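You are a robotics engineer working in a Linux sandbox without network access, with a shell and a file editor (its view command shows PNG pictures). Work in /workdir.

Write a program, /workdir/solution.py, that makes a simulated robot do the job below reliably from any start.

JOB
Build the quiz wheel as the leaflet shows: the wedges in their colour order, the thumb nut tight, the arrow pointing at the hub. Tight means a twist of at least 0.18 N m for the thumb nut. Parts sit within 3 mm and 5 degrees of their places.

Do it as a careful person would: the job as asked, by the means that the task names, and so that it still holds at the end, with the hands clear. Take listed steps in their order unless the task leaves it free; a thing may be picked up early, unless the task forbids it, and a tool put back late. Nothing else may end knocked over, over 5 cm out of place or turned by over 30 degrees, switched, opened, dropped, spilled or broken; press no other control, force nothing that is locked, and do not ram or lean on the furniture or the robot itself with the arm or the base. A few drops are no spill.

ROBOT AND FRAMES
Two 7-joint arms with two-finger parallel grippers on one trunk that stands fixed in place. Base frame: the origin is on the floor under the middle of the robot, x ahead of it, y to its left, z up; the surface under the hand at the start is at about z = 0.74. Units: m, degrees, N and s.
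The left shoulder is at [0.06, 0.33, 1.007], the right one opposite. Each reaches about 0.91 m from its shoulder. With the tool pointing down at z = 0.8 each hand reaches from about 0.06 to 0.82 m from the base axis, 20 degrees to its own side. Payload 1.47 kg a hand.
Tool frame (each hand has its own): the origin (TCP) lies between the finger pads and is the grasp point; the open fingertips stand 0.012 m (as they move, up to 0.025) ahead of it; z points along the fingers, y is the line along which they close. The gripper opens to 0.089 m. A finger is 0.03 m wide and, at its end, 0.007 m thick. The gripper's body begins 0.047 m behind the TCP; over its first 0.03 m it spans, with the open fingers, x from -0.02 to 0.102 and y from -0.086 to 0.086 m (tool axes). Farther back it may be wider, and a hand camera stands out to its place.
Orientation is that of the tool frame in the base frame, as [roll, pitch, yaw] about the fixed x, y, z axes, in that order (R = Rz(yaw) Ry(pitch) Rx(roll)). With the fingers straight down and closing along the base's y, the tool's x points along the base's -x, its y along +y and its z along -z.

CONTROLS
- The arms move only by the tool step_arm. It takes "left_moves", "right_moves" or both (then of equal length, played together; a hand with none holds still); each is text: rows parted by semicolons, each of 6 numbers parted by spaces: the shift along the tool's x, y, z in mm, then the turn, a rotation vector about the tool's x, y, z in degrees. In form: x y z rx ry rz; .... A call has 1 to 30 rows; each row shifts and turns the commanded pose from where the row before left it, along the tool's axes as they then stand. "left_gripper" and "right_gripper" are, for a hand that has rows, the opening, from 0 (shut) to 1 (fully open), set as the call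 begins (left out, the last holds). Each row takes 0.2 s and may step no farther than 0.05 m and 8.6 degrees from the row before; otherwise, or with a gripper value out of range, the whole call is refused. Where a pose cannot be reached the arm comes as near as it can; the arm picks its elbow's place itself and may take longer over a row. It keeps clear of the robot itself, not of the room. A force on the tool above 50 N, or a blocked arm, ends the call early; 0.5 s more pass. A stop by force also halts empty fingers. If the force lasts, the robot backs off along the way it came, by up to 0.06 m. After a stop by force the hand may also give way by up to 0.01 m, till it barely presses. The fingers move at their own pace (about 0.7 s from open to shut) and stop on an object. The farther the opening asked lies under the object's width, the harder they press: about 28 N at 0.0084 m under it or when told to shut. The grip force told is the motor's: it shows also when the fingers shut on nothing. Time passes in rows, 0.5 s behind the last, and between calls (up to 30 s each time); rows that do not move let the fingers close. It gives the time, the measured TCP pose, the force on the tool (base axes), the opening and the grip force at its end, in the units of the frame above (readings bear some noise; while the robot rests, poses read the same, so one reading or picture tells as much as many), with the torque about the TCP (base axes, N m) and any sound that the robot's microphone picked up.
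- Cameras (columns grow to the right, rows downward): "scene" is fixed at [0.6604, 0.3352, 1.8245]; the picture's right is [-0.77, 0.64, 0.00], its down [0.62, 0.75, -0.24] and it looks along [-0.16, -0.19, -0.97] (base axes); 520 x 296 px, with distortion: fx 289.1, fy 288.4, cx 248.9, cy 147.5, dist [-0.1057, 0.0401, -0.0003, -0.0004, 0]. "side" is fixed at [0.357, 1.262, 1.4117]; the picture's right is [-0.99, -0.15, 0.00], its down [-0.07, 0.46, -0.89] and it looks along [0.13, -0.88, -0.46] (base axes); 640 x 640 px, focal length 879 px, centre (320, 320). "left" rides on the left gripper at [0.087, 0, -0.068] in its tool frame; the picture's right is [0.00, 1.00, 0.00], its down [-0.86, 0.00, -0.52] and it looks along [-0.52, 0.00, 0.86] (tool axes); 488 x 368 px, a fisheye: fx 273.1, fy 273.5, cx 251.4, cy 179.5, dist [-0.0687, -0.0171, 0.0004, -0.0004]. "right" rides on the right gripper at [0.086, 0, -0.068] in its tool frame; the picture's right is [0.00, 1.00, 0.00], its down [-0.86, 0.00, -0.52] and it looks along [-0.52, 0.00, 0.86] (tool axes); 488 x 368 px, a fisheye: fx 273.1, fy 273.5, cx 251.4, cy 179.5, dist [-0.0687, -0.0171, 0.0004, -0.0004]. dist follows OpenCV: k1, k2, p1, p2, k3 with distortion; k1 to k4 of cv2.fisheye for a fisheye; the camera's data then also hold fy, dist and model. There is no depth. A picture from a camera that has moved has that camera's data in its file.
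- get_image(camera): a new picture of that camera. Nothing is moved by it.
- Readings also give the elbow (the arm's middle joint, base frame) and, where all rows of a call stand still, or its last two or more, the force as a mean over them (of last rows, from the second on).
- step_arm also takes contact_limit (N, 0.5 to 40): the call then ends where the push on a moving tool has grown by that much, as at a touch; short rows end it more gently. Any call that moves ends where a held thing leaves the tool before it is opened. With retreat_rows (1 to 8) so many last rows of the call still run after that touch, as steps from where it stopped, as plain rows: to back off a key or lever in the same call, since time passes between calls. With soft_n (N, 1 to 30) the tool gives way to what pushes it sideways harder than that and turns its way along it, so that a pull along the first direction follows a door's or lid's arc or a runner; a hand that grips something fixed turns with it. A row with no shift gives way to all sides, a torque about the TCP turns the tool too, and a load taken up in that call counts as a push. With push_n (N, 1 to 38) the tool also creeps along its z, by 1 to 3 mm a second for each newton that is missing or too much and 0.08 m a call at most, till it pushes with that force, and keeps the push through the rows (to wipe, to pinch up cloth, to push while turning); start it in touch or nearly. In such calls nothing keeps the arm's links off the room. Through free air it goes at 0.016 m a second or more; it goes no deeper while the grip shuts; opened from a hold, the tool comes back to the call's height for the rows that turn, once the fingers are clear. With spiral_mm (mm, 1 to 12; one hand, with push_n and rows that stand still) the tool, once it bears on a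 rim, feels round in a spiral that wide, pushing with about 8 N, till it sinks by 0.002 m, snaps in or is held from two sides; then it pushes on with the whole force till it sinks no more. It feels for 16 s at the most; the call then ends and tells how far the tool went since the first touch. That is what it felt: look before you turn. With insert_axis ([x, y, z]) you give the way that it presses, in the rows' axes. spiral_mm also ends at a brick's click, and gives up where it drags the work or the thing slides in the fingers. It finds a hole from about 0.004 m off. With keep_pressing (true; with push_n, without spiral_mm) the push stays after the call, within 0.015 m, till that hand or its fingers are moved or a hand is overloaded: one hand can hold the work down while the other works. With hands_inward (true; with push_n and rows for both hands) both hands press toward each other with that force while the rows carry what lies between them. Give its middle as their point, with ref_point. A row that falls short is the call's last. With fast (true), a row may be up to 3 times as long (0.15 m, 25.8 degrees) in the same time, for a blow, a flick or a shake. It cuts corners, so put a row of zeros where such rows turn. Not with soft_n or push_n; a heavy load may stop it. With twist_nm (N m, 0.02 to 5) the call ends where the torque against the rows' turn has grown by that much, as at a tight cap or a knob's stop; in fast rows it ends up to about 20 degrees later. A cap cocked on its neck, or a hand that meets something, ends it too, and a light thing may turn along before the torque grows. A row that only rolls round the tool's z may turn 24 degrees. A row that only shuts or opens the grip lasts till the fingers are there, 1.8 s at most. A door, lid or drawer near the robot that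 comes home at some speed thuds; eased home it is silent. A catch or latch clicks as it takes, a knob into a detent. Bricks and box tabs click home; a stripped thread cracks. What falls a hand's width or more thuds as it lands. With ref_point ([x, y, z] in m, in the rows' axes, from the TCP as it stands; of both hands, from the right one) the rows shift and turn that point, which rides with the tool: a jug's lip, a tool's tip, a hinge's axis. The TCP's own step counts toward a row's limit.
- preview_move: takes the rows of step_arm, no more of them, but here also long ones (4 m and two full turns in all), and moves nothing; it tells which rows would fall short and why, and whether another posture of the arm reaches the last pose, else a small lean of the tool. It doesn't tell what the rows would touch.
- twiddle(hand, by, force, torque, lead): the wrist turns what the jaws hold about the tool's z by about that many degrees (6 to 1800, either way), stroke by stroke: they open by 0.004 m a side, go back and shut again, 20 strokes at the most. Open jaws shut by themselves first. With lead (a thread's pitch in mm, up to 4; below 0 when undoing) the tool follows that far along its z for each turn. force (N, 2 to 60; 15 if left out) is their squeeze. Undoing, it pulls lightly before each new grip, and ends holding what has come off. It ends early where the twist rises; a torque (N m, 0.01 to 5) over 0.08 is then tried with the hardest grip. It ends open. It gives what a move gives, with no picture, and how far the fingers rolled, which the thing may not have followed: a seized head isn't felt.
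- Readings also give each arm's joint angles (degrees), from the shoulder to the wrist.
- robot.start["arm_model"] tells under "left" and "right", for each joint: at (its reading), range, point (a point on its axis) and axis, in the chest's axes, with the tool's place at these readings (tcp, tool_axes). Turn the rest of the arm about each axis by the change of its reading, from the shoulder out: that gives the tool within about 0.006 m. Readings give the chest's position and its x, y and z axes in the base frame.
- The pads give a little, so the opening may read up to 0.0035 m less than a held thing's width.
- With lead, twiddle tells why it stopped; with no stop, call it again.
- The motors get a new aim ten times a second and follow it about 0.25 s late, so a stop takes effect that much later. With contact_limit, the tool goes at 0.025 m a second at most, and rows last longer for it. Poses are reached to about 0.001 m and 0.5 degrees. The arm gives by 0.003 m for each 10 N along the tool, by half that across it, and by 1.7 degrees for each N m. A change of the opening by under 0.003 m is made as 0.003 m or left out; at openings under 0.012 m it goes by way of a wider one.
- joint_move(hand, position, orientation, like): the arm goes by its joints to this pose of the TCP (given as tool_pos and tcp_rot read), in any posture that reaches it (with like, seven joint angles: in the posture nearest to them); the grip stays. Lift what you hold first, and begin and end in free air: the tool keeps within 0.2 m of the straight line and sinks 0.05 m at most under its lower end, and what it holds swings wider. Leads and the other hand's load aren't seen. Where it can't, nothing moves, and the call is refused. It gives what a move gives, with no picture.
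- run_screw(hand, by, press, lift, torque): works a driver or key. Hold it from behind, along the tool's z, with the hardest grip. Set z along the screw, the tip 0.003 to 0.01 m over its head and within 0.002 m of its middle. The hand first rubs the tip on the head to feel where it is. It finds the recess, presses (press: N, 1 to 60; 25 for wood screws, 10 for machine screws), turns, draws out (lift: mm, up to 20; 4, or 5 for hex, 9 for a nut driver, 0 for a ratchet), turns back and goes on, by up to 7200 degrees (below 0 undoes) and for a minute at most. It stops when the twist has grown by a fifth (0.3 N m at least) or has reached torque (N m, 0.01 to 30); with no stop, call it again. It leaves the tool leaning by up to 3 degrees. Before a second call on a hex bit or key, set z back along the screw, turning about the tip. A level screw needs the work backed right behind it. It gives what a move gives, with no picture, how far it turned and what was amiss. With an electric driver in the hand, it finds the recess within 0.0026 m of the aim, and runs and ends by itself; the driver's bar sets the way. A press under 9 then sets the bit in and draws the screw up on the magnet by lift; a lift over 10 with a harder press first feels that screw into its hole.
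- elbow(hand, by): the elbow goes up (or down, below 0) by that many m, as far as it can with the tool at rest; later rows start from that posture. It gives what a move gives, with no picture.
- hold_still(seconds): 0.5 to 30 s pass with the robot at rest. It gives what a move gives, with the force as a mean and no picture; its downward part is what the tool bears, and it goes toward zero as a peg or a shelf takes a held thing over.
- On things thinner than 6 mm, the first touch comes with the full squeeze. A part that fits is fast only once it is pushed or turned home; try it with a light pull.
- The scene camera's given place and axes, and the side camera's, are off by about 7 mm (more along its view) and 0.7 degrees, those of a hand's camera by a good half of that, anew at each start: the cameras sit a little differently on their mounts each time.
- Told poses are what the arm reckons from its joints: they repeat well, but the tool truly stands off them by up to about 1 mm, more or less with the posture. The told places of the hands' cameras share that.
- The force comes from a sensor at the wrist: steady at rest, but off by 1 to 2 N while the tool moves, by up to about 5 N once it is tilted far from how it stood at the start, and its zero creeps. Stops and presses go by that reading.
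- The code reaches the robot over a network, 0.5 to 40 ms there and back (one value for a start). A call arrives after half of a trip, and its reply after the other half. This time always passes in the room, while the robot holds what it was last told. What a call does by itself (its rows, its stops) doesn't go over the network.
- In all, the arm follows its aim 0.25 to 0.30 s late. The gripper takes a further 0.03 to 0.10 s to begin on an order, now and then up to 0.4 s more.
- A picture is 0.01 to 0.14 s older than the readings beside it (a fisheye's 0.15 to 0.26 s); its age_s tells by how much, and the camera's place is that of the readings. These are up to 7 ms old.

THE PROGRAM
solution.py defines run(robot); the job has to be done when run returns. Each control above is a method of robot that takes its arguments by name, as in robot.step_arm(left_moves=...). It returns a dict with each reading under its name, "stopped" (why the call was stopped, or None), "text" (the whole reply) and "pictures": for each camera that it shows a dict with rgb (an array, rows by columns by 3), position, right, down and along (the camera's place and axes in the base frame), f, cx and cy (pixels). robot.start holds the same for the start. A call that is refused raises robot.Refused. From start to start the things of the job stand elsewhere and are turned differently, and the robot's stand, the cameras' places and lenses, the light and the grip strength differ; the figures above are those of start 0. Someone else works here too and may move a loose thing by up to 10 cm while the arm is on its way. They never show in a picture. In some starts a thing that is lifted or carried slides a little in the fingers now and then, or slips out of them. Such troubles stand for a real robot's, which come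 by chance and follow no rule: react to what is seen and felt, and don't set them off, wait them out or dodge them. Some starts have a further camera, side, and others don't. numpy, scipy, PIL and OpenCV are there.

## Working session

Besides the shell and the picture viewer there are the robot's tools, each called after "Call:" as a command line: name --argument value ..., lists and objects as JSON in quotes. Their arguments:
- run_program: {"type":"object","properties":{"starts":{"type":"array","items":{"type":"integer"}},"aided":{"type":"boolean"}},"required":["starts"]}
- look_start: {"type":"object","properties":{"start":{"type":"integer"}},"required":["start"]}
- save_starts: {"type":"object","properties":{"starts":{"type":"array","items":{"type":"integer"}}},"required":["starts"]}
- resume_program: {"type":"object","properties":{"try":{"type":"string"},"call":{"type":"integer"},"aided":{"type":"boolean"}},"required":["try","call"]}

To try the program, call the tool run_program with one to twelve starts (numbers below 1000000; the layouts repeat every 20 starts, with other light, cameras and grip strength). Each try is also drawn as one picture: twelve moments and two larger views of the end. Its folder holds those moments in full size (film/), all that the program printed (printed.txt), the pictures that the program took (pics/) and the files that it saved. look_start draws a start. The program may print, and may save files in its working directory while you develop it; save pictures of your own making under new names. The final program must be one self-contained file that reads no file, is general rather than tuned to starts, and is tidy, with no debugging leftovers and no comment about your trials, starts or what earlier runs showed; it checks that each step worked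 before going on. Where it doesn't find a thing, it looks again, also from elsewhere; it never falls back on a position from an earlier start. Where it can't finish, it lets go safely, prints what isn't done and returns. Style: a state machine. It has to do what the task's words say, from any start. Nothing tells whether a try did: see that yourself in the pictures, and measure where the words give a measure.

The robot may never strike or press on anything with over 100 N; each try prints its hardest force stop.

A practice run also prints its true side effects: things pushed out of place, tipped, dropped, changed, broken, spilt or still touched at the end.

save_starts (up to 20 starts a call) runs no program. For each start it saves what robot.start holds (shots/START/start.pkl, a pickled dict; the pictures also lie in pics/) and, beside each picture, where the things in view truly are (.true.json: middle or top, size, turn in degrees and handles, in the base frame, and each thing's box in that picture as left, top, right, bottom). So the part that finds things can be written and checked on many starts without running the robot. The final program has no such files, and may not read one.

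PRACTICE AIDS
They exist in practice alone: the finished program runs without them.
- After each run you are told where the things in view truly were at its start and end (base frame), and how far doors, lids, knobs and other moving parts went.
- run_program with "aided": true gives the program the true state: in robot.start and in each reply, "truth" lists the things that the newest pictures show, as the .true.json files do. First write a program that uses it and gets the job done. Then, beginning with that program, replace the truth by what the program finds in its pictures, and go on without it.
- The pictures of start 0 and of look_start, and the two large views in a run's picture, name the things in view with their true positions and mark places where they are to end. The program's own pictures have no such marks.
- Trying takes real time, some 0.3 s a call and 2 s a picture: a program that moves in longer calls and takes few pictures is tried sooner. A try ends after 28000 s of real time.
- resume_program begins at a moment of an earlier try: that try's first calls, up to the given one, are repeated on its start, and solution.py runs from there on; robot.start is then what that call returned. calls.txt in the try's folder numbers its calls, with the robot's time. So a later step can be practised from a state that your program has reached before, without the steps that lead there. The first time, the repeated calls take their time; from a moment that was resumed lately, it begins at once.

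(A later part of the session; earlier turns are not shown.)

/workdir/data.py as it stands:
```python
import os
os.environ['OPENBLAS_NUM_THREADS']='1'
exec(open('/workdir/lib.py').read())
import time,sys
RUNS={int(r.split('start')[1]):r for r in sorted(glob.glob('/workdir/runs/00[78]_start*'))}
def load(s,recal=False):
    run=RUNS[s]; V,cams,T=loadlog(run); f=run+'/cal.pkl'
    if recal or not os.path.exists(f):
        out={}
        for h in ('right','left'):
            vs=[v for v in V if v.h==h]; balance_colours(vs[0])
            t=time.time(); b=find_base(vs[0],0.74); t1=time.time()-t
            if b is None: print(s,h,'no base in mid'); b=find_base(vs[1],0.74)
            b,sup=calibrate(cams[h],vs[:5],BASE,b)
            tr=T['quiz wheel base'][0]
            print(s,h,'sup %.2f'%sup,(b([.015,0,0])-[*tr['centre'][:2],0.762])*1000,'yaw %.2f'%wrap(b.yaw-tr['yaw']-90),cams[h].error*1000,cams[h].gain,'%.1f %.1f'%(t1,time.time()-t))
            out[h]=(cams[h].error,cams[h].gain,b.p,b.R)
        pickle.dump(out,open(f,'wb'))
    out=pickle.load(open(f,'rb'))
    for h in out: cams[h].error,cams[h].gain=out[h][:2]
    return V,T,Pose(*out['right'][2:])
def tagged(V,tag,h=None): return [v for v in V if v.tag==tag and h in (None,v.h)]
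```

```bash
cd /workdir && cat src/f_find.py src/g_plan.py; cat dev_hook.py dev_run.py mkres.py tr.sh sm.py
```

```text
# ---------------------------------------------------------------- finding the parts

NEAREST = 0.17      # nothing of the job lies nearer to the robot than this x


def balance_colours(view):
    """Set the camera's colour gains so that the table reads grey."""
    brightest, darkest = view.raw.max(2), view.raw.min(2)
    pale = view.raw[(brightest > 70) & (brightest < 250) & (darkest > 0.75 * brightest)]
    if len(pale) > 1000:
        view.camera.gain = 1 / np.median(pale / pale.mean(1, keepdims=True), 0)
        view.maps.clear()


def level(shift, height, yaw):
    """The spread for fitting something that lies level."""
    return [shift, shift, height, 0.01, 0.01, yaw]


def loose(shift, degrees):
    """The spread for fitting something that may lean."""
    return [shift] * 3 + [degrees] * 3


def best_apart(fits, apart, count):
    """The likely fits that rest on so many edge points, best first, one to a place."""
    kept = []
    for fit in sorted(fits, key=lambda fit: -fit.support):
        if (fit.support > 0.5 and fit.count > count
                and all(flat_distance(fit.pose.p, other.pose.p) > apart for other in kept)):
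            kept.append(fit)
    return kept


def match_outline(view, colour, outline, height, yaws, least, hidden=0.0):
    """Level poses at which an outline has the colour just inside it and none just outside,
    leaving out what lies within the hidden radius."""
    cell = (view.pose.p[2] - height) / 90
    steps = np.arange(-120, 120) * cell
    points = view.on_plane(view.centre, height) + steps[None, :, None] * X + steps[:, None, None] * Y
    coarse = points[::4, ::4]
    seen = view.sees(coarse.reshape(-1, 3)).reshape(coarse.shape[:2])
    chart = (view.sample(colour, view.project(points)) - 0.5) * np.kron(seen, np.ones((4, 4)))
    size = np.linalg.norm(outline, axis=1).max()
    half, scores = int(size / cell) + 5, []
    shown = np.hypot(*np.mgrid[-half:half + 1, -half:half + 1]) * cell >= hidden
    for yaw in yaws:
        mask = np.zeros((2 * half + 1,) * 2, np.uint8)
        corners = outline @ turn(Z, yaw)[:2, :2].T / cell + half
        cv2.fillPoly(mask, [np.round(corners * 16).astype(np.int32)], 1, shift=4)
        inside = shown & (mask > 0) & (ndimage.distance_transform_edt(mask) < 3.5)
        outside = shown & (mask == 0) & (ndimage.distance_transform_edt(1 - mask) < 3.5)
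        stencil = inside / inside.sum() - outside / outside.sum()
        scores.append(cv2.filter2D(chart, -1, stencil, borderType=cv2.BORDER_CONSTANT))
    best, score, found = np.argmax(scores, 0), np.max(scores, 0), []
    while len(found) < 5 and score.max() > least:
        peak = np.unravel_index(np.argmax(score), score.shape)
        found.append(Pose(points[peak], turn(Z, yaws[best[peak]])))
        score[flat_distance(points, points[peak]) < 0.5 * size] = -1
    return found


def hole_contrast(view, spot, radius):
    """How much a spot on a level wooden face differs from the wood around it."""
    spots = spot + np.c_[np.vstack([[0, 0], circle(radius, 8)]), np.zeros(9)]
    colours = view.sample("rgb", view.project(spots))
    around = np.median(colours[1:], 0)
    return view.sees(spots[:1])[0] * np.abs(colours[0] / (around + 1) - 1).max()


def find_base(view, table, shape):
    """The base's pose, with the socket telling its ends apart; None if it is not in view.
    The shape is that of the base alone, or of the base with the dish that covers it."""
    middle, covered = BASE_OUTLINE.mean(0), len(shape.members) > 1
    fits = []
    for guess in match_outline(view, "wood", BASE_OUTLINE - middle, table + BASE_HEIGHT,
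                               range(-90, 90, 4), 0.45 - 0.1 * covered, 0.118 * covered):
        for half_turn in (0, 180):
            pose = guess @ Pose(R=turn(Z, half_turn)) @ Pose(-np.r_[middle, 0])
            fit = fit_shape(shape, pose, [view], level(0.01, 0.01, 5))
            socket = hole_contrast(view, fit.pose(SOCKET_DISTANCE * X), 0.014)
            if socket > 0.3 and fit.support > 0.7:
                fits.append(fit)
    return next((fit.pose for fit in best_apart(fits, 0.1, 110)), None)


def find_board(views, table):
    """The parts board's pose, with the arrow's holder telling its corners apart; or None."""
    best, best_score = None, 0.5
    for guess in match_outline(views[0], "wood", BOARD_OUTLINE, table + BOARD_HEIGHT,
                               range(-45, 45, 3), 0.3):
        for quarter in range(0, 360, 90):
            fit = fit_shape(BOARD, guess @ Pose(R=turn(Z, quarter)), views, level(0.01, 0.001, 4))
            holder = fit_shape(HOLDER, fit.pose @ HOLDER_PLACE, views, level(0.002, 0.001, 2), (3, 2))
            hole = np.mean([hole_contrast(view, holder.pose.p, 0.011) for view in views])
            if fit.support > 0.5 and holder.support + hole > best_score:
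                best, best_score = fit.pose, holder.support + hole
    return best


def find_dish(views, table):
    fits = [fit_shape(DISH, guess.shifted(-DISH_RIM * Z), views, [0.01, 0.01, 0.015, 4, 4, 0.01])
            for height in (0.02, 0.05)
            for guess in match_outline(views[0], "black", circle(0.1), table + height, [0], 0.5)]
    return best_apart(fits, 0.05, 100)


def find_wedges(views, table, colour):
    fits = []
    for height in (0.013, 0.05):
        for guess in match_outline(views[0], colour, wedge_outline(), table + height,
                                   range(0, 360, 10), 0.45):
            fits.append(fit_shape(WEDGES[colour], guess.shifted(-0.007 * Z), views,
                                  loose(0.01, 10), (10, 7, 5, 3, 2, 2)))
    return best_apart(fits, 0.035, 90)


def blobs(view, mask, table, least, most):
    """The pixels of each patch in the mask that would cover between least and most m^2."""
    count, labels, stats, centres = cv2.connectedComponentsWithStats(mask.astype(np.uint8))
    pixel_size = np.linalg.norm(view.on_plane(centres[1:], table + 0.02) - view.pose.p,
                                axis=1) / view.focal[0]
    areas = stats[1:, cv2.CC_STAT_AREA] * pixel_size ** 2
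    return [np.argwhere(labels == 1 + index)[:, ::-1]
            for index in np.flatnonzero((areas > least) & (areas < most))]


def pair_blobs(views, found, table, miss):
    """Blobs of two views whose middles lie on rays that meet just above the table."""
    eyes = np.array([view.pose.p for view in views])
    rays = [[view.rays(blob.mean(0)) for blob in some] for view, some in zip(views, found)]
    for (first, a), (second, b) in itertools.product(*map(zip, found, rays)):
        lengths = np.linalg.lstsq(np.c_[a, -b], eyes[1] - eyes[0], rcond=None)[0]
        ends = eyes + lengths[:, None] * [a, b]
        if np.linalg.norm(ends[0] - ends[1]) < miss and -0.01 < ends[0, 2] - table < 0.1 and ends[0, 0] > NEAREST:
            yield ends.mean(0), (first, second)


def find_bores(view, table, shape):
    """Dark spots of about the size of a ring's bore, with the ring's colour around them."""
    radius = shape.prisms[1].offsets[0]
    rgb = cv2.GaussianBlur(view.map("rgb"), (0, 0), 0.7)
    light = rgb.min(2) if shape.colour == "pale" else rgb.max(2)
    size = int(1.2 * radius * view.focal[0] / (view.pose.p[2] - table - 0.04)) + 2
    face = cv2.morphologyEx(light, cv2.MORPH_CLOSE,
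                            cv2.getStructuringElement(cv2.MORPH_ELLIPSE, (2 * size + 1,) * 2))
    found = []
    for share in (0.66, 0.5, 0.8):
        for blob in blobs(view, (light < share * face) & (face > 45), table, 0.5 * radius ** 2, 5.7 * radius ** 2):
            spread = np.linalg.cholesky(np.cov(blob.T, bias=True) + 0.3 * np.eye(2))
            around = blob.mean(0) + circle(2.8, 16) @ spread.T
            if (view.sample(shape.colour, around).mean() > 0.6 and np.linalg.cond(spread) < 3.5
                    and all(np.linalg.norm(blob.mean(0) - other.mean(0)) > 2 for other in found)):
                found.append(blob)
    return found


def find_rings(views, table, shape):
    """Rings, level or leaning, found by their bores."""
    leans = [turn(along(360 * k / count), lean)
             for lean, count in ((0, 1), (25, 6), (48, 10)) for k in range(count)]
    fits = []

    def faces_cameras(pose):
        return all(angle_between(pose.R[:, 2], view.pose.p - pose.p) < 72 for view in views)

    for top, _ in pair_blobs(views, [find_bores(view, table, shape) for view in views], table, 0.003):
        guesses = [Pose(top - axes[:, 2] * shape.prisms[1].height, axes) for axes in leans]
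        for guess in filter(faces_cameras, guesses):
            fits.append(fit_shape(shape, guess, views, loose(0.004, 15), (5, 3, 2, 2)))
            if fits[-1].support > 0.93:
                break
    return best_apart([fit for fit in fits if faces_cameras(fit.pose)], 0.015, 50)


def find_arrow(views, table, others=()):
    """The arrow in any attitude, found by comparing its silhouette with the orange patches."""
    found = []
    for view in views:
        mask = view.map("orange") > 0.5
        for shape, pose in others:
            if shape.colour == "orange":
                hull = cv2.convexHull(view.project(shape.corners(pose)).astype(np.int32))
                mask &= cv2.fillConvexPoly(np.zeros(mask.shape, np.uint8), hull, 1) == 0
        found.append(blobs(view, mask, table, 0.0005, 0.004))
    grid = np.mgrid[-0.006:0.042:0.006, -0.012:0.013:0.006, 0.003:0.074:0.008].reshape(3, -1).T
    body = grid[np.max([solid.depth(grid) for solid in ARROW.solids], 0) > -0.0005]
    middle = body.mean(0)
    attitudes = Rotation.random(2500, random_state=0).as_matrix()
    guesses = [pose @ Pose(-0.022 * Z, turn(Z, yaw))
               for shape, pose in others if shape is HOLDER for yaw in range(0, 360, 90)]
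    for centre, patches in pair_blobs(views, found, table, 0.015):
        cost = np.zeros(len(attitudes))
        for view, patch in zip(views, patches):
            shadow = view.project(centre + (body - middle) @ attitudes.transpose(0, 2, 1))
            shadow += patch.mean(0) - shadow.mean(1, keepdims=True)
            cost += cKDTree(patch).query(shadow)[0].mean(1)
            for pixel in patch[::len(patch) // 30 + 1]:
                cost += np.linalg.norm(shadow - pixel, axis=2).min(1) / 30
        guesses += [Pose(centre - axes @ middle, axes) for axes in attitudes[np.argsort(cost)[:10]]]
    fits = [fit_shape(ARROW, guess, views, loose(0.03, 25), (12, 9, 6, 4, 3, 2, 2), others)
            for guess in guesses]
    return best_apart(fits, 0.1, 80)


# ---------------------------------------------------------------- choosing a grip

@functools.lru_cache(maxsize=None)
def hand_shape(width, opening):
    """The room that a hand sweeps as its fingers close from opening to width."""
    inner, outer, tip = width / 2, opening / 2, finger_tip(width)
    fingers = [(0.012, 0.007, 0.0, 0.003), (0.015, 0.008, 0.003, 0.019), (0.017, 0.016, 0.019, 0.048)]
    prisms = [Prism(rectangle(-x, x, *sorted((side * inner, side * (outer + thick)))),
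                    tip - back, tip - front, step=0.005)
              for x, thick, front, back in fingers for side in (-1, 1)]
    body = [(rectangle(-0.020, 0.020, -outer - 0.04, outer + 0.04), -0.077, tip - 0.048),
            (rectangle(0.020, 0.108, -0.025, 0.025), -0.16, -0.047),
            (rectangle(-0.048, 0.048, -0.06, 0.06), -0.25, -0.077)]
    return Shape(prisms + [Prism(*block, step=0.015) for block in body], None, None)


def clearance(shape, pose, other, other_pose):
    """Roughly the least distance between two shapes; negative where they overlap."""
    least = 0.03
    for a, b, relation in ((shape, other, other_pose.inverse() @ pose),
                           (other, shape, pose.inverse() @ other_pose)):
        points = relation(a.cloud)
        for solid in b.solids:
            low, high = solid.corners.min(0) - 0.03, solid.corners.max(0) + 0.03
            near = points[((points > low) & (points < high)).all(1)]
            if len(near):
                least = min(least, -solid.depth(near).max())
    return least


def crowding(hand, tool, obstacles, margin=0.0):
    """A cost for how near the hand comes to the obstacles; inf if it would touch one."""
    cost = 0.0
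    for shape, pose in obstacles:
        gap = clearance(hand, tool, shape, pose) - margin
        if gap < 0.0004:
            return np.inf
        cost += 1.5 * ramp(gap, 0.005, 0.0) ** 2
    return cost


def strain(arm, tool):
    """A cost for leaning the hand, and for turning it near the last joint's limit."""
    return (angle_between(tool.R[:, 2], -Z) / 30) ** 2 + (arm.roll(tool) / 130) ** 4


def cheapest(options, further_cost, patience=30):
    """The best of (cost, option) pairs and its cost, after adding a cost that is slow to find.
    The search ends after so many options that are possible at all."""
    best, least = None, np.inf
    for cost, option in sorted(options, key=lambda pair: pair[0]):
        if cost >= least or patience == 0:
            break
        total = cost + further_cost(option)
        patience -= total < np.inf
        if total < least:
            best, least = option, total
    return best, least


class Grip:
    """A way to take a part: the fingertips' pose in the part's frame, and the widths. The
    hand may sink on from there till the fingertips rest on the part, and the closing pads
    may twist the part about its z. in_hand is its pose in the tool frame after that."""

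    def __init__(self, tips, width, slack, cost, kind="round", sink=0.0, twist=0):
        self.tool = tips @ Pose(-finger_tip(width) * Z)
        self.in_hand = (self.tool @ Pose(sink * Z)).inverse() @ Pose(R=turn(Z, twist))
        self.width, self.opening, self.kind, self.sink = width, width + 2 * slack, kind, sink
        self.cost = cost + (0.007 - slack) * 200

    @property
    def hand(self):
        return hand_shape(self.width, self.opening)

    def fouls(self, shape):
        """Whether the hand would meet the part itself anywhere but at the pads."""
        return any(clearance(hand_shape(width, self.opening), self.tool, shape, Pose()) < least
                   for width, least in ((self.width + 0.003, -0.001), (self.opening, 0.0012)))


def round_grips(width, heights, lean=0):
    """Grips across something round, with the fingertips near the first height if they can."""
    grips = []
    for yaw, pitch, height, slack in itertools.product(
            range(0, 360, 15), range(-lean, lean + 1, 12), heights, (0.007, 0.0035)):
        aside = 0.005 * np.sign(pitch) * along(yaw)
        lift = 0.008 * np.sin(np.radians(abs(pitch)))
        grips.append(Grip(Pose(aside + (height + lift) * Z, hand_axes(yaw, pitch)), width, slack,
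                          (pitch / 18) ** 2 + 0.5 * (pitch != 0) + 600 * abs(height - heights[0])))
    return grips


def knob_grips():
    """Grips on a wedge's knob, best upright and with the camera over the wedge."""
    return [Grip(Pose((WEDGE_HEIGHT + 0.0025 + abs(pitch) / 4500) * Z, hand_axes(yaw, pitch)), 0.013, slack,
                 (yaw / 75) ** 4 + abs(pitch) / 3, sink=0.0025)
            for yaw in range(-120, 121, 10) for pitch in (0, -15, 15) for slack in (0.007, 0.0035)]


def head_grips():
    """Grips on the two parallel flanks of the arrow's head."""
    middle = np.array([-0.001, 0, HEAD_BOTTOM + 0.006])
    return [Grip(Pose(middle, hand_axes(yaw, pitch)) @ Pose(0.012 * Z), 0.028, slack,
                 (pitch / 40) ** 2, "head")
            for yaw in (0, 180) for pitch in range(-40, 41, 10) for slack in (0.007, 0.0035)]


def post_grips():
    """Grips across the arrow's post, which leave the head free for the other hand."""
    grips = []
    for side, roll, pitch, flip, height, depth, slack in itertools.product(
            range(0, 360, 90), (-20, -10, 0, 10, 20), range(-45, 31, 15), (0, 180),
            (0.005, 0.012, 0.021, 0.030), (0.006, 0.003, 0.0005), (0.007, 0.0035)):
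        axes = turn(Z, side + roll) @ turn(Y, 90 - pitch) @ turn(Z, flip)
        cost = (roll / 16) ** 2 + (pitch / 40) ** 2 + abs(height - 0.021) * 40 + (0.006 - depth) * 400
        grips.append(Grip(Pose(height * Z, axes) @ Pose(depth * Z), 0.012, slack, cost, "post", twist=roll))
    return grips


def moving_grips():
    """Grips on the two faces of the arrow's point, or on its foot and head, good only for
    moving it out of a tight spot."""
    pinches = [([x, 0, HEAD_BOTTOM + 0.006], 0.012, 5 + x * 50) for x in (0.023, 0.028)]
    pinches.append(([0, 0, ARROW_HEIGHT / 2], ARROW_HEIGHT, 6))
    return [Grip(Pose(middle, turn(Z, side) @ turn(X, 90) @ turn(Z, flip)) @ Pose(depth * Z),
                 width, slack, cost - depth * 200, "moving")
            for (middle, width, cost), side, flip, depth, slack in itertools.product(
                pinches, range(0, 360, 15), (0, 180), (0.006, 0.002), (0.007, 0.0035))]


import pickle as _pk, time as _time, traceback as _tb
np.set_printoptions(precision=2,suppress=True,linewidth=200)
_VERB=0; _LOG=[]; _TAG=['']; _TXT=[]; _N=[0]
def _say(*a): _TXT.append(' '.join(str(x) for x in a))
def _mm(p): return np.round(np.array(p)*1000,1)
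def _ps(p): return '%s yaw %.1f tilt %.1f'%(_mm(p.p),p.yaw,p.tilt) if p is not None else None
def _dev_look(self):
    self.rig.call("hold_still", seconds=0.5)
    r=self.rig.robot.get_image(camera=self.hand); _N[0]+=1
    _LOG.append((_TAG[0],self.hand,r,{k:v for k,v in self.rig.reading.items() if k not in('text','truth')},self.camera.error.copy(),self.camera.gain.copy()))
    v=View(r["pictures"][self.hand], self.camera, self.tool, self.width); v.index=len(_LOG)-1
    _say('   look #%d'%v.index,self.hand)
    return v
Arm.look=_dev_look
_call=Rig.call
def _dev_call(self,control,**a):
    s=_call(self,control,**a); _N[0]+=1; r=self.reading
    special=s or control not in('step_arm','hold_still') or any(k in a for k in('push_n','twist_nm')) or a.get('contact_limit',6)!=6
    if special:
        h=a.get('hand') or ('left' if 'left_moves' in a else 'right')
        _say('   call',_N[0],control,h,{k:v for k,v in a.items() if not k.endswith('moves') and k not in('insert_axis','like','position','orientation','hand')},'->',s.replace('the force on the tool changed by as much as was asked','touch').split('; the commanded')[0].replace('stopped in ','').replace(' hand)',')'),_mm(r[h+'_tool_pos']),'F',r[h+'_force'],'T',r[h+'_ft_torque'],'w',r[h+'_grip_width'],'t',r['time_s'])
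        extra=[l for l in r['text'].split('\n') if l and not l.startswith(('left_','right_','left joints','right joints','chest','time_s','truth','stopped'))]
        if extra and (control=='twiddle' or 'push_n' in a or s): _say('      text:',' / '.join(extra)[:400])
    return s
Rig.call=_dev_call
_fit=fit_shape
_SH0={id(BASE):'base',id(COLLAR):'collar',id(DISC):'disc',id(NUT):'nut',id(DISH):'dish',id(ARROW):'arrow',**{id(v):k for k,v in WEDGES.items()}}
_FITS=[]
_SH={id(s.prisms):_SH0[id(s)] for s in (BASE,COLLAR,DISC,NUT,DISH,ARROW,*WEDGES.values())}
def _nm(s): return _SH.get(id(s.prisms)) if isinstance(s,Shape) else 'group%d'%len(s.members)
def fit_shape(shape,guess,views,*a,**k):
    f=_fit(shape,guess,views,*a,**k)
    import sys as _s
    who=_s._getframe(1).f_code.co_name
    if not who.startswith(('find_','<')) and not (who=='measure_held' and len(a)<2):
        d=guess.inverse()@f.pose
        if who=='fit_built': who=_s._getframe(2).f_code.co_name
        if who not in('follow_wheel','review') or f.support<0.75: _say('   fit',who,_nm(shape),'sup %.2f n%d'%(f.support,f.count),'moved',_mm(f.pose.p-guess.p),np.degrees(spin_of(f.pose.R@guess.R.T)).round(1))
        for m,p in shape.members: _FITS.append((who,_SH.get(id(m.prisms)),[v.index for v in views],(guess@p).p,(guess@p).R,(f.pose@p).p,(f.pose@p).R,m.edges))
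    return f
def _wrap(cls,name,show=None):
    f=getattr(cls,name)
    def g(self,*a,**k):
        t=_time.process_time(); _TAG[0]=name
        try: r=f(self,*a,**k)
        except Setback as e: _say(' ',name,'SETBACK',e); raise
        if name!='follow_wheel' or self.bench.wheel: _say(' ',name,'call',_N[0],'cpu %.1f'%(_time.process_time()-t),show(self,r,*a) if show else '')
        return r
    setattr(cls,name,g)
_wrap(Observer,'learn_base',lambda s,r,a:(a.hand,_ps(s.bench.bases[a])))
_wrap(Observer,'overlook',lambda s,r,spot,parts,*a:(_mm(spot).round(),_ps(s.bench.board),{p.name:[_mm(x.p).round() for x in s.bench.loose[p]] for p in parts}))
_wrap(Observer,'look_closely',lambda s,r,p,*a:(p.name,r and _ps(r[1])))
_wrap(Worker,'plan_grip',lambda s,g,a,p,pose,q:(g.kind,'cost %.1f lean %.0f roll %.0f open %.0f'%(g.cost,180-(pose@g.tool).tilt,a.roll(pose@g.tool),g.opening*1000)))
_wrap(Worker,'take',lambda s,r,a,p,pose,g,*x:(p.name,a.width,_mm(s.held[a].pose.p-g.in_hand.p)))
def _hp(s,r,a,v):
    h=s.held[a]; n=h.grip.in_hand; _FITS.append(('held',_SH[id(h.part.shape.prisms)],[v.index],(v.tool@n).p,(v.tool@n).R,(v.tool@h.pose).p,(v.tool@h.pose).R,'all'))
    return _mm(h.pose.p-n.p),np.degrees(spin_of(h.pose.R@n.R.T)).round(1),a.width
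_wrap(Worker,'measure_held',_hp)
_wrap(Observer,'follow_wheel',lambda s,r,*a:{k:'%.1f/%.1f'%(wrap(heading(p(0.02*X))-45*(k+1)),wrap(p.yaw-heading(p.p))) for k,p in sorted(s.bench.wheel.items())})
_wrap(Worker,'feel_top',lambda s,r,*a:_mm(r))
_lg=Worker.let_go
def _let_go(self,arm,*a):
    _say('  let_go',self.held[arm].part.name,_ps(self.held_place(arm)),'F',arm.read('force'),'call',_N[0]); _lg(self,arm,*a)
Worker.let_go=_let_go
_SNAP={}
def _pp(p): return None if p is None else (p.p.tolist(),p.R.tolist())
def _snap(j,state):
    b=j.bench
    _SNAP[_N[0]]=dict(state=state,table=float(b.table),middle=None if b.middle is None else b.middle.tolist(),board=_pp(b.board),bases={a.hand:_pp(p) for a,p in b.bases.items()},loose={k.name:[_pp(p) for p in v] for k,v in b.loose.items()},built=[(k.name,_pp(p)) for k,p in b.built.items()]+[(k,_pp(p)) for k,p in b.wheel.items()],
      arms={a.hand:(a.camera.error.tolist(),a.camera.gain.tolist(),_pp(a.aim),h and (h.part.name,h.part.grips.index(h.grip),_pp(h.pose),_pp(h.origin))) for a,h in j.held.items()},start={k:v for k,v in _START[0].items() if k in('arm_model','chest position','chest axes')},n=_N[0])
_START=[None]
def _restore(robot,s):
    for k,v in s['start'].items(): robot.start[k]=v
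    _START[0]=robot.start; j=Job(robot); b=j.bench; P=lambda q:q and Pose(*q); _N[0]=s['n']
    b.table=s['table']; b.middle=np.array(s['middle']); b.board=P(s['board']); b.bases={getattr(j,h):P(p) for h,p in s['bases'].items()}
    b.loose={j.parts[k]:[P(p) for p in v] for k,v in s['loose'].items()}; b.built={j.parts[k]:P(p) for k,p in s['built'] if k in('collar','dish','disc','nut','arrow')}; b.wheel={(k if isinstance(k,int) else i-2):P(p) for i,(k,p) in enumerate(s['built']) if k not in('collar','dish','disc','nut','arrow')}
    for h,(e,g,aim,held) in s['arms'].items():
        a=getattr(j,h); a.camera.error=np.array(e); a.camera.gain=np.array(g); a.aim=P(aim); a.samples=3
        if held:
            p=j.parts[held[0]]; j.held[a]=Held(p,p.grips[held[1]],P(held[3])); j.held[a].pose=P(held[2])
    return j
def _state(name):
    f=getattr(Job,name.lower())
    def g(self):
        _snap(self,name); _say('STATE',name,'call',_N[0],'t',self.rig.reading['time_s'])
        try: return f(self)
        except Setback as e: _say('SETBACK',name,e); raise
    setattr(Job,name.lower(),g)
for _s in State:
    if _s is not State.DONE: _state(_s.name)
def _dump():
    _pk.dump(_LOG,open('log.pkl','wb')); _pk.dump(_FITS,open('fits.pkl','wb')); _pk.dump(_SNAP,open('snap.pkl','wb')); open('trace.txt','w').write('\n'.join(_TXT)+'\n')


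def run(robot):
    _START[0]=robot.start
    try:
        Job(robot).work()
    except Exception as e:
        _say(_tb.format_exc()); print(repr(e))
    finally:
        _dump()
# mkres.py RUN CALL [extra dev file] : build solution.py that resumes there
import sys,pickle,os
s=pickle.load(open(f'runs/{sys.argv[1]}/snap.pkl','rb'))[int(sys.argv[2])]
open('dev_resume.py','w').write(f'''

_S={s!r}
def run(robot):
    try:
        j=_restore(robot,_S)
        globals().get('_experiment',lambda j:j.work(State[_S['state']]))(j)
    except Exception as e:
        _say(_tb.format_exc()); print(repr(e))
    finally:
        _dump()
''')
os.system('./build.sh dev_hook.py dev_resume.py '+' '.join(sys.argv[3:])+' && python3 -c "import solution"')
print(s['state'])
#!/bin/sh
# tr.sh run [from pattern]
cat runs/$1/trace.txt | sed 's/array//g; s/np.float64//g' | sed -n "/${2:-look_closely}/,\$p" | awk '/look #/{split($2,a,"#"); n=a[2]; next} {print (n!=""?"#" n:"") $0; n=""}' | grep -v "^  File\|^    [a-z~^]\|^Traceback\|^      *[~^]" | cut -c1-${3:-230}
# sm.py RUNPREFIX : short summary of traces
import sys,glob,re
for run in sorted(glob.glob('runs/%s*'%sys.argv[1]),key=lambda r:int(r.split('start')[1])):
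    try: L=open(run+'/trace.txt').read().replace('array','').replace('np.float64','').split('\n')
    except: continue
    out=[]; st=''; ov=0; lc=0
    for l in L:
        if l.startswith('STATE'): st=l.split()[1][:3]
        elif l.startswith('SETBACK'): out.append('!%s:%s'%(st,' '.join(l.split()[2:])[:46]))
        elif 'spiral_mm' in l: out.append('spiral@'+st)
        elif l.startswith('  feel_top'): out.append('%s%s'%(st,l.split()[-1]))
        elif 'fit check' in l: out.append('chk '+' '.join(l.split()[3:]).replace('moved ',''))
        elif "'contact_limit': 3.5" in l: out.append('pull:'+('Y' if 'touch' in l else 'N'))
        elif 'twist_nm' in l: out.append('T'+re.search(r'T \[.*?, .*?, (.*?)\]',l).group(1))
        elif 'fingers rolled' in l: out.append('r'+re.search(r'rolled: (-?\d+)',l).group(1))
        elif l.startswith('  overlook'): ov+=1
        elif l.startswith('  look_closely') and 'None' in l: lc+=1
        elif 'Traceback' in l: out.append('CRASH')
        elif l.startswith('  measure_held'):
            m=re.findall(r'\[(.*?)\]',l); v=[float(x) for x in m[0].split(',')]; a=[float(x) for x in m[-1].split(',')]
            if max(map(abs,v))>3 or max(map(abs,a))>5: out.append('slid@%s%s%s'%(st,v,a))
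        elif 'fit measure_held' in l and float(l.split()[4])<0.55 and int(l.split()[5][1:])>45: out.append('lo@%s%s'%(l.split()[2],l.split()[4]))
    print(run[5:],'ov%d lc%d'%(ov,lc),' '.join(out)[:900])
```

```bash
cd /workdir && ./tr.sh 018_start100 "STATE ARROW" 200 | tail -45
```

```text
STATE ARROW call 601 t 1104.6
#105  look_closely call 612 cpu 3.2 ('arrow', '[ 468.7 -383.4  765.9] yaw 98.6 tilt 99.4')
  plan_grip call 612 cpu 15.1 ('post', 'cost 2.9 lean 54 roll 21 open 26')
#106   fit take arrow sup 0.90 n119 moved [-0.3  0.2  0.1] [ 0.   0.2 -0.1]
   call 618 step_arm right {'contact_limit': 4} ->  [ 444.6 -404.9  775.6] F [-0.1, -0.1, 0.1] T [-0.02, -0.01, 0.01] w 0.0256 t 1152.5
  take call 619 cpu 0.1 ('arrow', 0.0147, ([-0.9,  0. ,  0.6]))
#107   fit measure_held arrow sup 1.00 n9 moved [ 0.1  1.1 -0.8] [ 0.  -0.2  0.4]
  measure_held call 623 cpu 0.0 (([-0.9,  0. ,  0.6]), ([0., 0., 0.]), 0.012)
#108   fit pass_over arrow sup 0.82 n118 moved [ 1.2 -1.4 -0.8] [ 0.1 -0.4 -0.5]
#109   fit take arrow sup 0.89 n119 moved [-0.2  0.  -0.1] [-0.   0.1 -0. ]
   call 630 step_arm left {'contact_limit': 4} ->  [ 422.6 -101.3  916.7] F [0.1, 0.3, -0.6] T [-0.2, 0.05, -0.04] w 0.0416 t 1172.4
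  take call 631 cpu 0.1 ('arrow', 0.0279, ([ 0.5,  0. , -0.1]))
  let_go arrow [-133.  -186.3   91.4] yaw 87.9 tilt 37.6 F [ 2.1 -0.3 -0.4] call 631
#110   fit measure_held arrow sup 0.69 n122 moved [-1.4  0.3  0.7] [-0.4  1.6 -0.4]
  measure_held call 638 cpu 0.9 (([-0.9, -0.3, -0.8]), ([-0.4, -1.6,  0.4]), 0.0279)
   fit follow_base group2 sup 0.79 n196 moved [ 0.2  1.2 -0. ] [0.  0.  0.2]
   call 642 step_arm left {'contact_limit': 4} -> row 12 (left): touch [670.8  47.2 825.2] F [0.9, 0.7, 0.2] T [-0.07, -0.01, -0.02] w 0.0279 t 1196.2
   call 643 step_arm left {'push_n': 15} ->  [671.5  47.4 825. ] F [-1.9, 2.5, 15.2] T [0.08, 0.23, -0.02] w 0.0279 t 1197.8
  let_go arrow [123.7   0.1 -15.8] yaw 179.9 tilt 0.3 F [-1.9  2.5 15.2] call 643
#111   fit follow_base group2 sup 0.79 n231 moved [ 0. -1.  0.] [-0.   0.  -0.1]
   fit follow_wheel red sup 0.68 n59 moved [-0.1  0.1 -0. ] [ 0.   0.  -0.3]
  follow_wheel call 650 cpu 0.8 {0: '-3.3/0.6', 1: '-4.9/1.1', 2: '-3.6/-0.2', 3: '-4.1/0.2', 4: '-4.5/0.4', 5: '-5.5/1.1', 6: '-4.9/0.3', 7: '-5.1/0.8'}
   call 652 step_arm left {'contact_limit': 4} -> row 14 (left): touch [671.1  46.7 842.3] F [0.2, 0.4, 0.1] T [-0.08, 0.02, -0.03] w 0.0 t 1211.9
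   call 653 step_arm left {'push_n': 25} ->  [673.3  46.2 842.8] F [-6.2, 3.9, 25.6] T [0.13, 0.55, -0.02] w 0.0 t 1213.9
  feel_top call 653 cpu 0.0 2.0
STATE CHECK call 653 t 1213.9
SETBACK CHECK left hand: the arm fell short
#112   fit follow_base group2 sup 0.81 n228 moved [ 0.1 -0.1  0. ] [-0.  0. -0.]
   fit follow_wheel red sup 0.71 n59 moved [-0.1  0.  -0. ] [0.  0.  0.2]
  follow_wheel call 659 cpu 0.8 {0: '-3.2/0.6', 1: '-4.8/1.2', 2: '-3.6/-0.1', 3: '-4.0/0.2', 4: '-4.5/0.3', 5: '-5.5/1.0', 6: '-4.9/0.3', 7: '-4.4/0.6'}
STATE CHECK call 659 t 1219.5
#113   fit follow_base group2 sup 0.79 n227 moved [0. 0. 0.] [-0.  0. -0.]
   fit follow_wheel red sup 0.70 n59 moved [-1.5 -0.   0. ] [ 0.  -0.   1.3]
  follow_wheel call 662 cpu 0.9 {0: '-3.2/0.6', 1: '-3.2/0.8', 2: '-3.5/-0.0', 3: '-4.0/0.3', 4: '-4.5/0.2', 5: '-5.5/1.1', 6: '-4.8/0.3', 7: '-4.3/0.5'}
#115   fit check arrow sup 0.71 n206 moved [-0.8  3.4  1.9] [ 2.  -1.1  0. ]
   call 670 joint_move left {} ->  [350.2 439.7 999.5] F [0.2, 0.4, -0.8] T [-0.09, 0.03, -0.02] w 0.0888 t 1236.2
```

```bash
cd /workdir && grep -h "SETBACK" runs/018_*/trace.txt | grep -v "^ " | sort | uniq -c | sort -rn; cat t23.py | head -50
```

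```text
      5 SETBACK WEDGES the red wedge slipped out of the fingers
      5 SETBACK ARROW the arrow is not where it was
      4 SETBACK WEDGES the blue wedge does not go into the dish
      3 SETBACK WEDGES the red wedge is not where it was
      3 SETBACK WEDGES the red wedge does not go into the dish
      3 SETBACK WEDGES the blue wedge slipped out of the fingers
      3 SETBACK CHECK left hand: the arm fell short
      2 SETBACK WEDGES the red wedge is not in its place
      2 SETBACK WEDGES the red wedge does not lie flat in the dish
      2 SETBACK COLLAR the collar is not seated
      1 SETBACK WEDGES the yellow wedge does not lie flat in the dish
      1 SETBACK WEDGES the green wedge slipped out of the fingers
      1 SETBACK WEDGES left hand: the arm fell short
      1 SETBACK NUT the nut slipped out of the fingers
      1 SETBACK NUT the nut is not where it was
      1 SETBACK DISC the base is not where it was
      1 SETBACK COLLAR there is no way to grip the collar as it lies
      1 SETBACK COLLAR the fingers missed the collar
      1 SETBACK COLLAR the collar is nowhere in view
      1 SETBACK COLLAR something is in the fingers' way at the collar
      1 SETBACK CHECK right hand: the arm fell short
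      1 SETBACK ARROW the arrow had to be moved before it can be gripped well
      1 SETBACK ARROW left hand: the arm fell short
# errors of in-hand and base estimates against truth (tool axes / world)
exec(open('data.py').read())
TN={'disc':('hub disc',[0,0,.0045]),'collar':('bearing collar',[0,0,.006]),'nut':('thumb nut',[0,0,.008]),'dish':('wheel dish',[0,0,.015]),'arrow':('arrow pointer',[.017,0,.037])}
for c in WEDGES: TN[c]=(c+' wedge',[.0085,0,.013])
for run in sorted(glob.glob('runs/%s*'%sys.argv[1]),key=lambda r:int(r.split('start')[1])):
    V,_,_=loadlog(run); F=pickle.load(open(run+'/fits.pkl','rb')); print(run)
    for n,f in enumerate(F):
        if f[0]=='held' and f[1] in TN and (len(sys.argv)<3 or f[1] in sys.argv[2:]):
            v=V[f[2][0]]; t=[t for t in v.truth if t['name']==TN[f[1]][0]]
            if not t: continue
            t.sort(key=lambda t:np.linalg.norm(t['centre']-f[5]))
            c=np.array(t[0]['centre']); nom=Pose(f[3],f[4])(TN[f[1]][1]); est=Pose(f[5],f[6])(TN[f[1]][1])
            b=[g for g in F[n:n+4] if g[0]=='follow_base' and g[1]=='base' and g[2]==f[2]]
            s=''
            if b:
                tb=[t for t in v.truth if t['name']=='quiz wheel base'][0]; be=Pose(b[0][5],b[0][6])([.015,0,0])-[*tb['centre'][:2],.762]
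                s='base err(tool) %s  REL %s'%((be@v.tool.R*1000).round(1),(((est-c)-be)@v.tool.R*1000).round(1))
            if os.environ.get('MIN') and max(np.abs((nom-c)).max(),np.abs(est-c).max())<float(os.environ['MIN'])/1000: continue
            print('  #%d %-6s %s nom-true %s est-true %s tilt %.0f/%d'%(f[2][0],f[1],v.h[0],((nom-c)@v.tool.R*1000).round(1),((est-c)@v.tool.R*1000).round(1),Pose(f[5],f[6]).tilt,t[0]['tilt']),s)
```

```bash
cd /workdir && ls runs/018_start100 | head -20; sed -n '650,660p' runs/018_start100/calls.txt | cut -c1-420
```

```text
calls.txt
film
film.png
fits.pkl
log.pkl
pics
printed.txt
snap.pkl
solution.py
trace.txt
650 1205.6 s get_image
651 1208.5 s step_arm
652 1211.9 s step_arm
653 1213.9 s step_arm
654 1214.8 s step_arm
655 1215.8 s step_arm
656 1216.8 s step_arm
657 1218.5 s step_arm
658 1219.5 s hold_still
659 1219.6 s get_image
660 1221.5 s step_arm
```

```bash
cd /workdir && for s in 102 104 115; do echo == $s; grep -B7 -A1 "fell short" runs/018_start$s/trace.txt | sed 's/array//g' | cut -c1-210 | grep -v "look #"; done | head -80
```

```text
== 102
  look_closely call 634 cpu 2.2 ('blue wedge', '[500.2 179.8 747. ] yaw -11.0 tilt 2.4')
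  plan_grip call 634 cpu 0.2 ('round', 'cost 0.0 lean 2 roll -2 open 27')
   fit take blue sup 1.00 n105 moved [-1.1  0.4 -0.5] [ 0.3 -0.5  0.3]
   call 640 step_arm left {'contact_limit': 4} -> row 15 (left): touch [500.7 181.9 784.1] F [-0.5, 0.3, 1.4] T [0.03, -0.01, 0.01] w 0.0265 t 1020.4
  take call 641 cpu 0.1 ('blue wedge', 0.0129, ([-1.3,  0. ,  0. ]))
SETBACK WEDGES left hand: the arm fell short
   call 648 joint_move left {} ->  [ 350.4  439.8 1000.1] F [-0.5, -0.4, -0.1] T [0.06, -0.07, 0.01] w 0.0129 t 1035.4
--
   fit follow_base group2 sup 0.91 n242 moved [-0.3 -0.7  0. ] [0. 0. 0.]
  follow_wheel call 905 cpu 0.7 {0: '-0.6/0.3', 1: '-0.6/-0.1', 2: '0.2/0.3', 3: '2.4/-0.8', 4: '2.3/-0.6', 5: '1.4/-0.3', 6: '0.5/-0.0', 7: '-0.1/0.9'}
   call 907 step_arm left {'contact_limit': 4} -> row 13 (left): touch [619.5 -83.2 845.9] F [-0.3, 0.4, 0.8] T [-0.03, -0.04, 0.01] w 0.0 t 1613.0
   call 908 step_arm left {'push_n': 25} ->  [622.1 -84.2 846.1] F [-6.7, 6.1, 24.9] T [0.25, 0.25, 0.03] w 0.0 t 1615.0
  feel_top call 908 cpu 0.0 4.7
STATE CHECK call 908 t 1615.0
SETBACK CHECK left hand: the arm fell short
== 104
   fit follow_base group2 sup 0.93 n230 moved [-0.3 -0.2  0. ] [-0.   0.   0.2]
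  follow_wheel call 588 cpu 0.8 {0: '-5.9/0.7', 1: '-7.3/2.1', 2: '-6.3/0.1', 3: '-6.9/0.3', 4: '-7.2/0.9', 5: '-6.9/-0.3', 6: '-6.9/0.0', 7: '-7.6/1.4'}
   call 590 step_arm right {'contact_limit': 4} -> row 14 (right): touch [671.2  -3.2 845.8] F [-0.5, 0.5, 1.2] T [-0.11, -0.04, -0.05] w 0.0 t 1095.4
   call 591 step_arm right {'push_n': 25} ->  [673.3  -1.2 846.2] F [-8.0, -4.3, 25.5] T [-0.31, 0.3, -0.04] w 0.0 t 1097.3
  feel_top call 591 cpu 0.0 4.4
STATE CHECK call 591 t 1097.3
SETBACK CHECK right hand: the arm fell short
== 115
   fit pass_over arrow sup 0.92 n116 moved [-1.4 -1.   2.3] [-0.9  0.8  1.3]
   fit take arrow sup 0.88 n116 moved [-0.3 -0.4  0. ] [-0.   0.2 -0.4]
   call 548 step_arm left {'contact_limit': 4} ->  [416.5 -99.3 918.4] F [0.3, 0.2, 0.1] T [-0.07, 0.0, -0.05] w 0.042 t 1016.0
  take call 549 cpu 0.1 ('arrow', 0.0279, ([-0.7,  0. ,  0.2]))
  let_go arrow [-118.2 -171.6  109.1] yaw 3.0 tilt 54.9 F [ 0.5  0.4 -0.2] call 549
SETBACK ARROW left hand: the arm fell short
   call 557 joint_move left {} ->  [350.1 439.6 999.7] F [0.3, -0.1, 0.1] T [-0.02, 0.04, 0.02] w 0.0279 t 1039.3
--
   fit follow_base group2 sup 0.92 n240 moved [-0.4 -1.8  0. ] [-0.  0. -0.]
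  follow_wheel call 577 cpu 0.9 {0: '-3.9/0.1', 1: '-4.4/0.0', 2: '-5.1/0.9', 3: '-5.2/0.8', 4: '-4.0/-0.2', 5: '-4.1/1.3', 6: '-4.8/2.6', 7: '-5.3/3.2'}
   call 579 step_arm left {'contact_limit': 4} -> row 13 (left): touch [663.9  -2.1 846.4] F [0.3, 0.4, 0.7] T [-0.04, 0.05, 0.0] w 0.0 t 1082.5
   call 580 step_arm left {'push_n': 25} ->  [666.   -4.3 846.7] F [-5.2, 3.9, 24.3] T [0.22, 0.36, 0.02] w 0.0 t 1084.5
  feel_top call 580 cpu 0.0 5.4
STATE CHECK call 580 t 1084.5
SETBACK CHECK left hand: the arm fell short
```

```bash
cd /workdir && cat data.py | head -40; cat t24.py; grep -c "sound\|click\|thud" runs/018_*/trace.txt; grep -h -o "sound[^/]*" runs/018_*/trace.txt | sort | uniq -c | head
```

```text
import os
os.environ['OPENBLAS_NUM_THREADS']='1'
exec(open('/workdir/lib.py').read())
import time,sys
RUNS={int(r.split('start')[1]):r for r in sorted(glob.glob('/workdir/runs/00[78]_start*'))}
def load(s,recal=False):
    run=RUNS[s]; V,cams,T=loadlog(run); f=run+'/cal.pkl'
    if recal or not os.path.exists(f):
        out={}
        for h in ('right','left'):
            vs=[v for v in V if v.h==h]; balance_colours(vs[0])
            t=time.time(); b=find_base(vs[0],0.74); t1=time.time()-t
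            if b is None: print(s,h,'no base in mid'); b=find_base(vs[1],0.74)
            b,sup=calibrate(cams[h],vs[:5],BASE,b)
            tr=T['quiz wheel base'][0]
            print(s,h,'sup %.2f'%sup,(b([.015,0,0])-[*tr['centre'][:2],0.762])*1000,'yaw %.2f'%wrap(b.yaw-tr['yaw']-90),cams[h].error*1000,cams[h].gain,'%.1f %.1f'%(t1,time.time()-t))
            out[h]=(cams[h].error,cams[h].gain,b.p,b.R)
        pickle.dump(out,open(f,'wb'))
    out=pickle.load(open(f,'rb'))
    for h in out: cams[h].error,cams[h].gain=out[h][:2]
    return V,T,Pose(*out['right'][2:])
def tagged(V,tag,h=None): return [v for v in V if v.tag==tag and h in (None,v.h)]
# in-hand fit variants against truth
exec(open('data.py').read())
TN={'disc':('hub disc',[0,0,.0045]),'collar':('bearing collar',[0,0,.006]),'nut':('thumb nut',[0,0,.008]),'dish':('wheel dish',[0,0,.015]),'arrow':('arrow pointer',[.017,0,.037])}
for c in WEDGES: TN[c]=(c+' wedge',[.0085,0,.013])
SH={'collar':COLLAR,'disc':DISC,'nut':NUT,'dish':DISH,'arrow':ARROW,**WEDGES}
def cases(prefs=('017',)):
    f='/tmp/held_%s.pkl'%'_'.join(prefs)
    if os.path.exists(f): return pickle.load(open(f,'rb'))
    out=[]
    for run in sorted(r for p in prefs for r in glob.glob('runs/%s*'%p)):
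        V,_,_=loadlog(run); F=pickle.load(open(run+'/fits.pkl','rb'))
        for n,g in enumerate(F):
            if g[0]=='take': take=g; first=None
            if g[0]!='held': continue
            v=V[g[2][0]]; nom=v.tool.inverse()@Pose(g[3],g[4])
            if first is None:
                first=v; off=(v.tool.inverse()@Pose(take[5],take[6])@nom.inverse()).p; prior=nom.shifted(off*[1,0,g[1] not in WEDGES])
            b=[h for h in F[n:n+4] if h[0]=='follow_base' and h[1]=='base' and h[2]==g[2]]
            t=sorted([t for t in v.truth if t['name']==TN[g[1]][0]],key=lambda t:np.linalg.norm(t['centre']-g[5]))
            if not b or not t: continue
            tb=[t for t in v.truth if t['name']=='quiz wheel base'][0]; be=Pose(b[0][5],b[0][6])([.015,0,0])-[*tb['centre'][:2],.762]
            pk=lambda v:(v.raw.astype(np.uint8),v.told.p,v.told.R,v.focal,v.centre,v.dist,v.tool.p,v.tool.R,*v.more,v.fingers[0].corners[:,1].max())
            out.append(dict(run=run[5:],i=g[2][0],name=g[1],view=pk(v),first=pk(first),nom=(nom.p,nom.R),prior=(prior.p,prior.R),true=v.tool.inverse()(t[0]['centre']+be),tilt=t[0]['tilt'],base=(b[0][5],b[0][6])))
    pickle.dump(out,open(f,'wb')); return out
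def mk(d):
    v=View.__new__(View); v.raw=d[0].astype(np.float32); v.told=Pose(d[1],d[2]); v.focal,v.centre,v.dist=d[3:6]; v.tool=Pose(d[6],d[7]); v.camera=Camera(); v.camera.error,v.camera.gain=d[8:10]; v.fingers=finger_blocks(2*(0.0005-d[10])); v.maps={}; return v
C=cases(tuple(os.environ.get('P','017').split(',')))
for c in C: c['v']=mk(c['view']); c['prior']=Pose(*c['prior']); c['nom']=Pose(*c['nom'])
def report(label,fn,groups=('collar','dish','disc','nut','arrow','wedge'),each=False):
    s='%-22s'%label
    for g in groups:
        cs=[c for c in C if c['name']==g or g=='wedge' and c['name'] in WEDGES]
        R=[fn(c) for c in cs]; E=np.array([(r[0](TN[c['name']][1])-c['true'])*1000 for r,c in zip(R,cs)])
        s+='| %s x%+.1f~%.1f z%+.1f~%.1f s%.2f '%(g[:4],E[:,0].mean(),E[:,0].std(),E[:,2].mean(),E[:,2].std(),np.mean([r[1] for r in R]))
        if each: s+='\n'+'\n'.join('    %s #%d %s %.2f'%(c['run'],c['i'],e.round(1),r[1]) for c,e,r in zip(cs,E,R))+'\n'
    print(s)
def variant(spread,shape=None,edges='all',n=1,bias=0.15,trim=0):
    def fn(c):
        v=c['v']; p=v.tool@c['prior']; globals()['BIAS']=bias
        for _ in range(n):
            f=fit_shape((shape or SH[c['name']]).using(edges,trim),p,[v],spread,(4,3,2,2),axes=v.tool.R); p=f.pose
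        return v.tool.inverse()@f.pose,f.support
    return fn
if __name__=='__main__':
    report('nominal',lambda c:(c['nom'],0)); report('prior',lambda c:(c['prior'],0))
    report('free',variant([.005,.0005,.005,1,2,3]))
    report('free, no tilt',variant([.005,.0005,.005,.1,.1,3]))
    report('free top',variant([.005,.0005,.005,1,2,3],edges='top'))
    report('free outline',variant([.005,.0005,.005,1,2,3],edges='outline'))
    report('x tight',variant([.0002,.0005,.003,1,2,3]))
    report('x tight, tilt tight',variant([.0002,.0005,.003,.5,.5,3]))
runs/018_start100/trace.txt:0
runs/018_start102/trace.txt:1
runs/018_start104/trace.txt:0
runs/018_start105/trace.txt:0
runs/018_start107/trace.txt:0
runs/018_start108/trace.txt:2
runs/018_start110/trace.txt:0
runs/018_start112/trace.txt:0
runs/018_start113/trace.txt:0
runs/018_start115/trace.txt:0
runs/018_start116/trace.txt:1
runs/018_start119/trace.txt:0
```

```bash
cd /workdir && for s in 108 113 100; do echo == $s; ./tr.sh 018_start$s "STATE TIGHTEN" 330 | grep -A1 "twiddle\|twist_nm" | grep -v "^--" | head -12; done
```

```text
== 108
   call 562 twiddle left {'by': 1440, 'lead': 1.25, 'torque': 0.28} ->  [572.5  65.6 849.5] F [-0.8, -0.1, 0.0] T [0.01, -0.11, -0.01] w 0.0473 t 931.4
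      text: fingers rolled: 1060.0 / strokes: 7
   call 563 twiddle left {'by': 1440, 'lead': 1.25, 'torque': 0.28} ->  [572.2  66.1 847.1] F [-0.7, 0.1, 0.0] T [-0.01, -0.1, -0.01] w 0.0473 t 992.8
      text: fingers rolled: 930.0 / strokes: 6
   call 564 twiddle left {'by': 1440, 'lead': 1.25, 'torque': 0.28} -> the twist at the wrist rose to the torque asked for [572.3  65.6 846.9] F [-0.7, 0.3, -0.2] T [-0.04, -0.11, 0.0] w 0.0473 t 1015.5
      text: fingers rolled: 84.0 / strokes: 3
   call 566 step_arm left {'ref_point': [-0.00035092045927076487, -0.0002804081022977911, 0.0], 'twist_nm': 0.26} -> row 2 (left): the torque grew by the amount asked [572.   65.5 847. ] F [-0.9, 0.2, 0.1] T [-0.04, -0.1, 0.02] w 0.0312 t 1017.8
#101   fit follow_base group2 sup 0.93 n262 moved [-0.7 -0.3  0. ] [-0.   0.   0.1]
== 113
   call 515 twiddle left {'by': 1440, 'lead': 1.25, 'torque': 0.28} ->  [399.9  48.6 851.1] F [0.1, 0.5, 0.0] T [-0.08, 0.03, 0.03] w 0.0479 t 860.1
      text: fingers rolled: 1060.0 / strokes: 7
   call 516 twiddle left {'by': 1440, 'lead': 1.25, 'torque': 0.28} ->  [400.   48.2 848.1] F [0.1, 0.7, 0.2] T [-0.11, 0.04, 0.03] w 0.0475 t 921.6
      text: fingers rolled: 900.0 / strokes: 6
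   call 517 twiddle left {'by': 1440, 'lead': 1.25, 'torque': 0.28} -> the twist at the wrist rose to the torque asked for [399.4  48.1 847.8] F [0.1, 0.5, 0.2] T [-0.07, 0.03, 0.02] w 0.0479 t 944.5
      text: fingers rolled: 85.0 / strokes: 3
   call 519 step_arm left {'ref_point': [-0.0005702757274701487, 0.0001090719571633092, 0.0], 'twist_nm': 0.26} -> row 2 (left): the torque grew by the amount asked [399.4  48.1 847.8] F [0.4, -0.8, 0.0] T [0.0, 0.08, -0.06] w 0.0317 t 946.7
#94   fit follow_base group2 sup 0.88 n267 moved [-0.4  0.2  0. ] [-0.   0.   0.1]
== 100
   call 589 twiddle left {'by': 1440, 'lead': 1.25, 'torque': 0.28} ->  [548.6  42.8 849.5] F [0.0, 0.6, -0.5] T [-0.11, 0.0, -0.03] w 0.0477 t 1003.7
      text: fingers rolled: 1090.0 / strokes: 7
   call 590 twiddle left {'by': 1440, 'lead': 1.25, 'torque': 0.28} ->  [549.2  42.2 847.9] F [0.0, 0.5, -0.3] T [-0.1, 0.0, -0.02] w 0.0473 t 1065.7
      text: fingers rolled: 900.0 / strokes: 6
   call 591 twiddle left {'by': 1440, 'lead': 1.25, 'torque': 0.28} -> the twist at the wrist rose to the torque asked for [548.6  43.5 848.1] F [0.0, 0.3, -0.7] T [-0.06, 0.01, -0.02] w 0.0473 t 1088.5
      text: fingers rolled: 63.0 / strokes: 3
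   call 593 step_arm left {'ref_point': [-0.00013323153031902235, -0.0010044283609206839, 0.0], 'twist_nm': 0.26} -> row 2 (left): the torque grew by the amount asked [548.6  43.5 848.1] F [0.6, -0.1, -0.6] T [-0.03, 0.02, -0.11] w 0.0313 t 1090.7
#103   fit follow_base group2 sup 0.79 n262 moved [-1.1 -0.5 -0. ] [-0.   0.   0.1]
```

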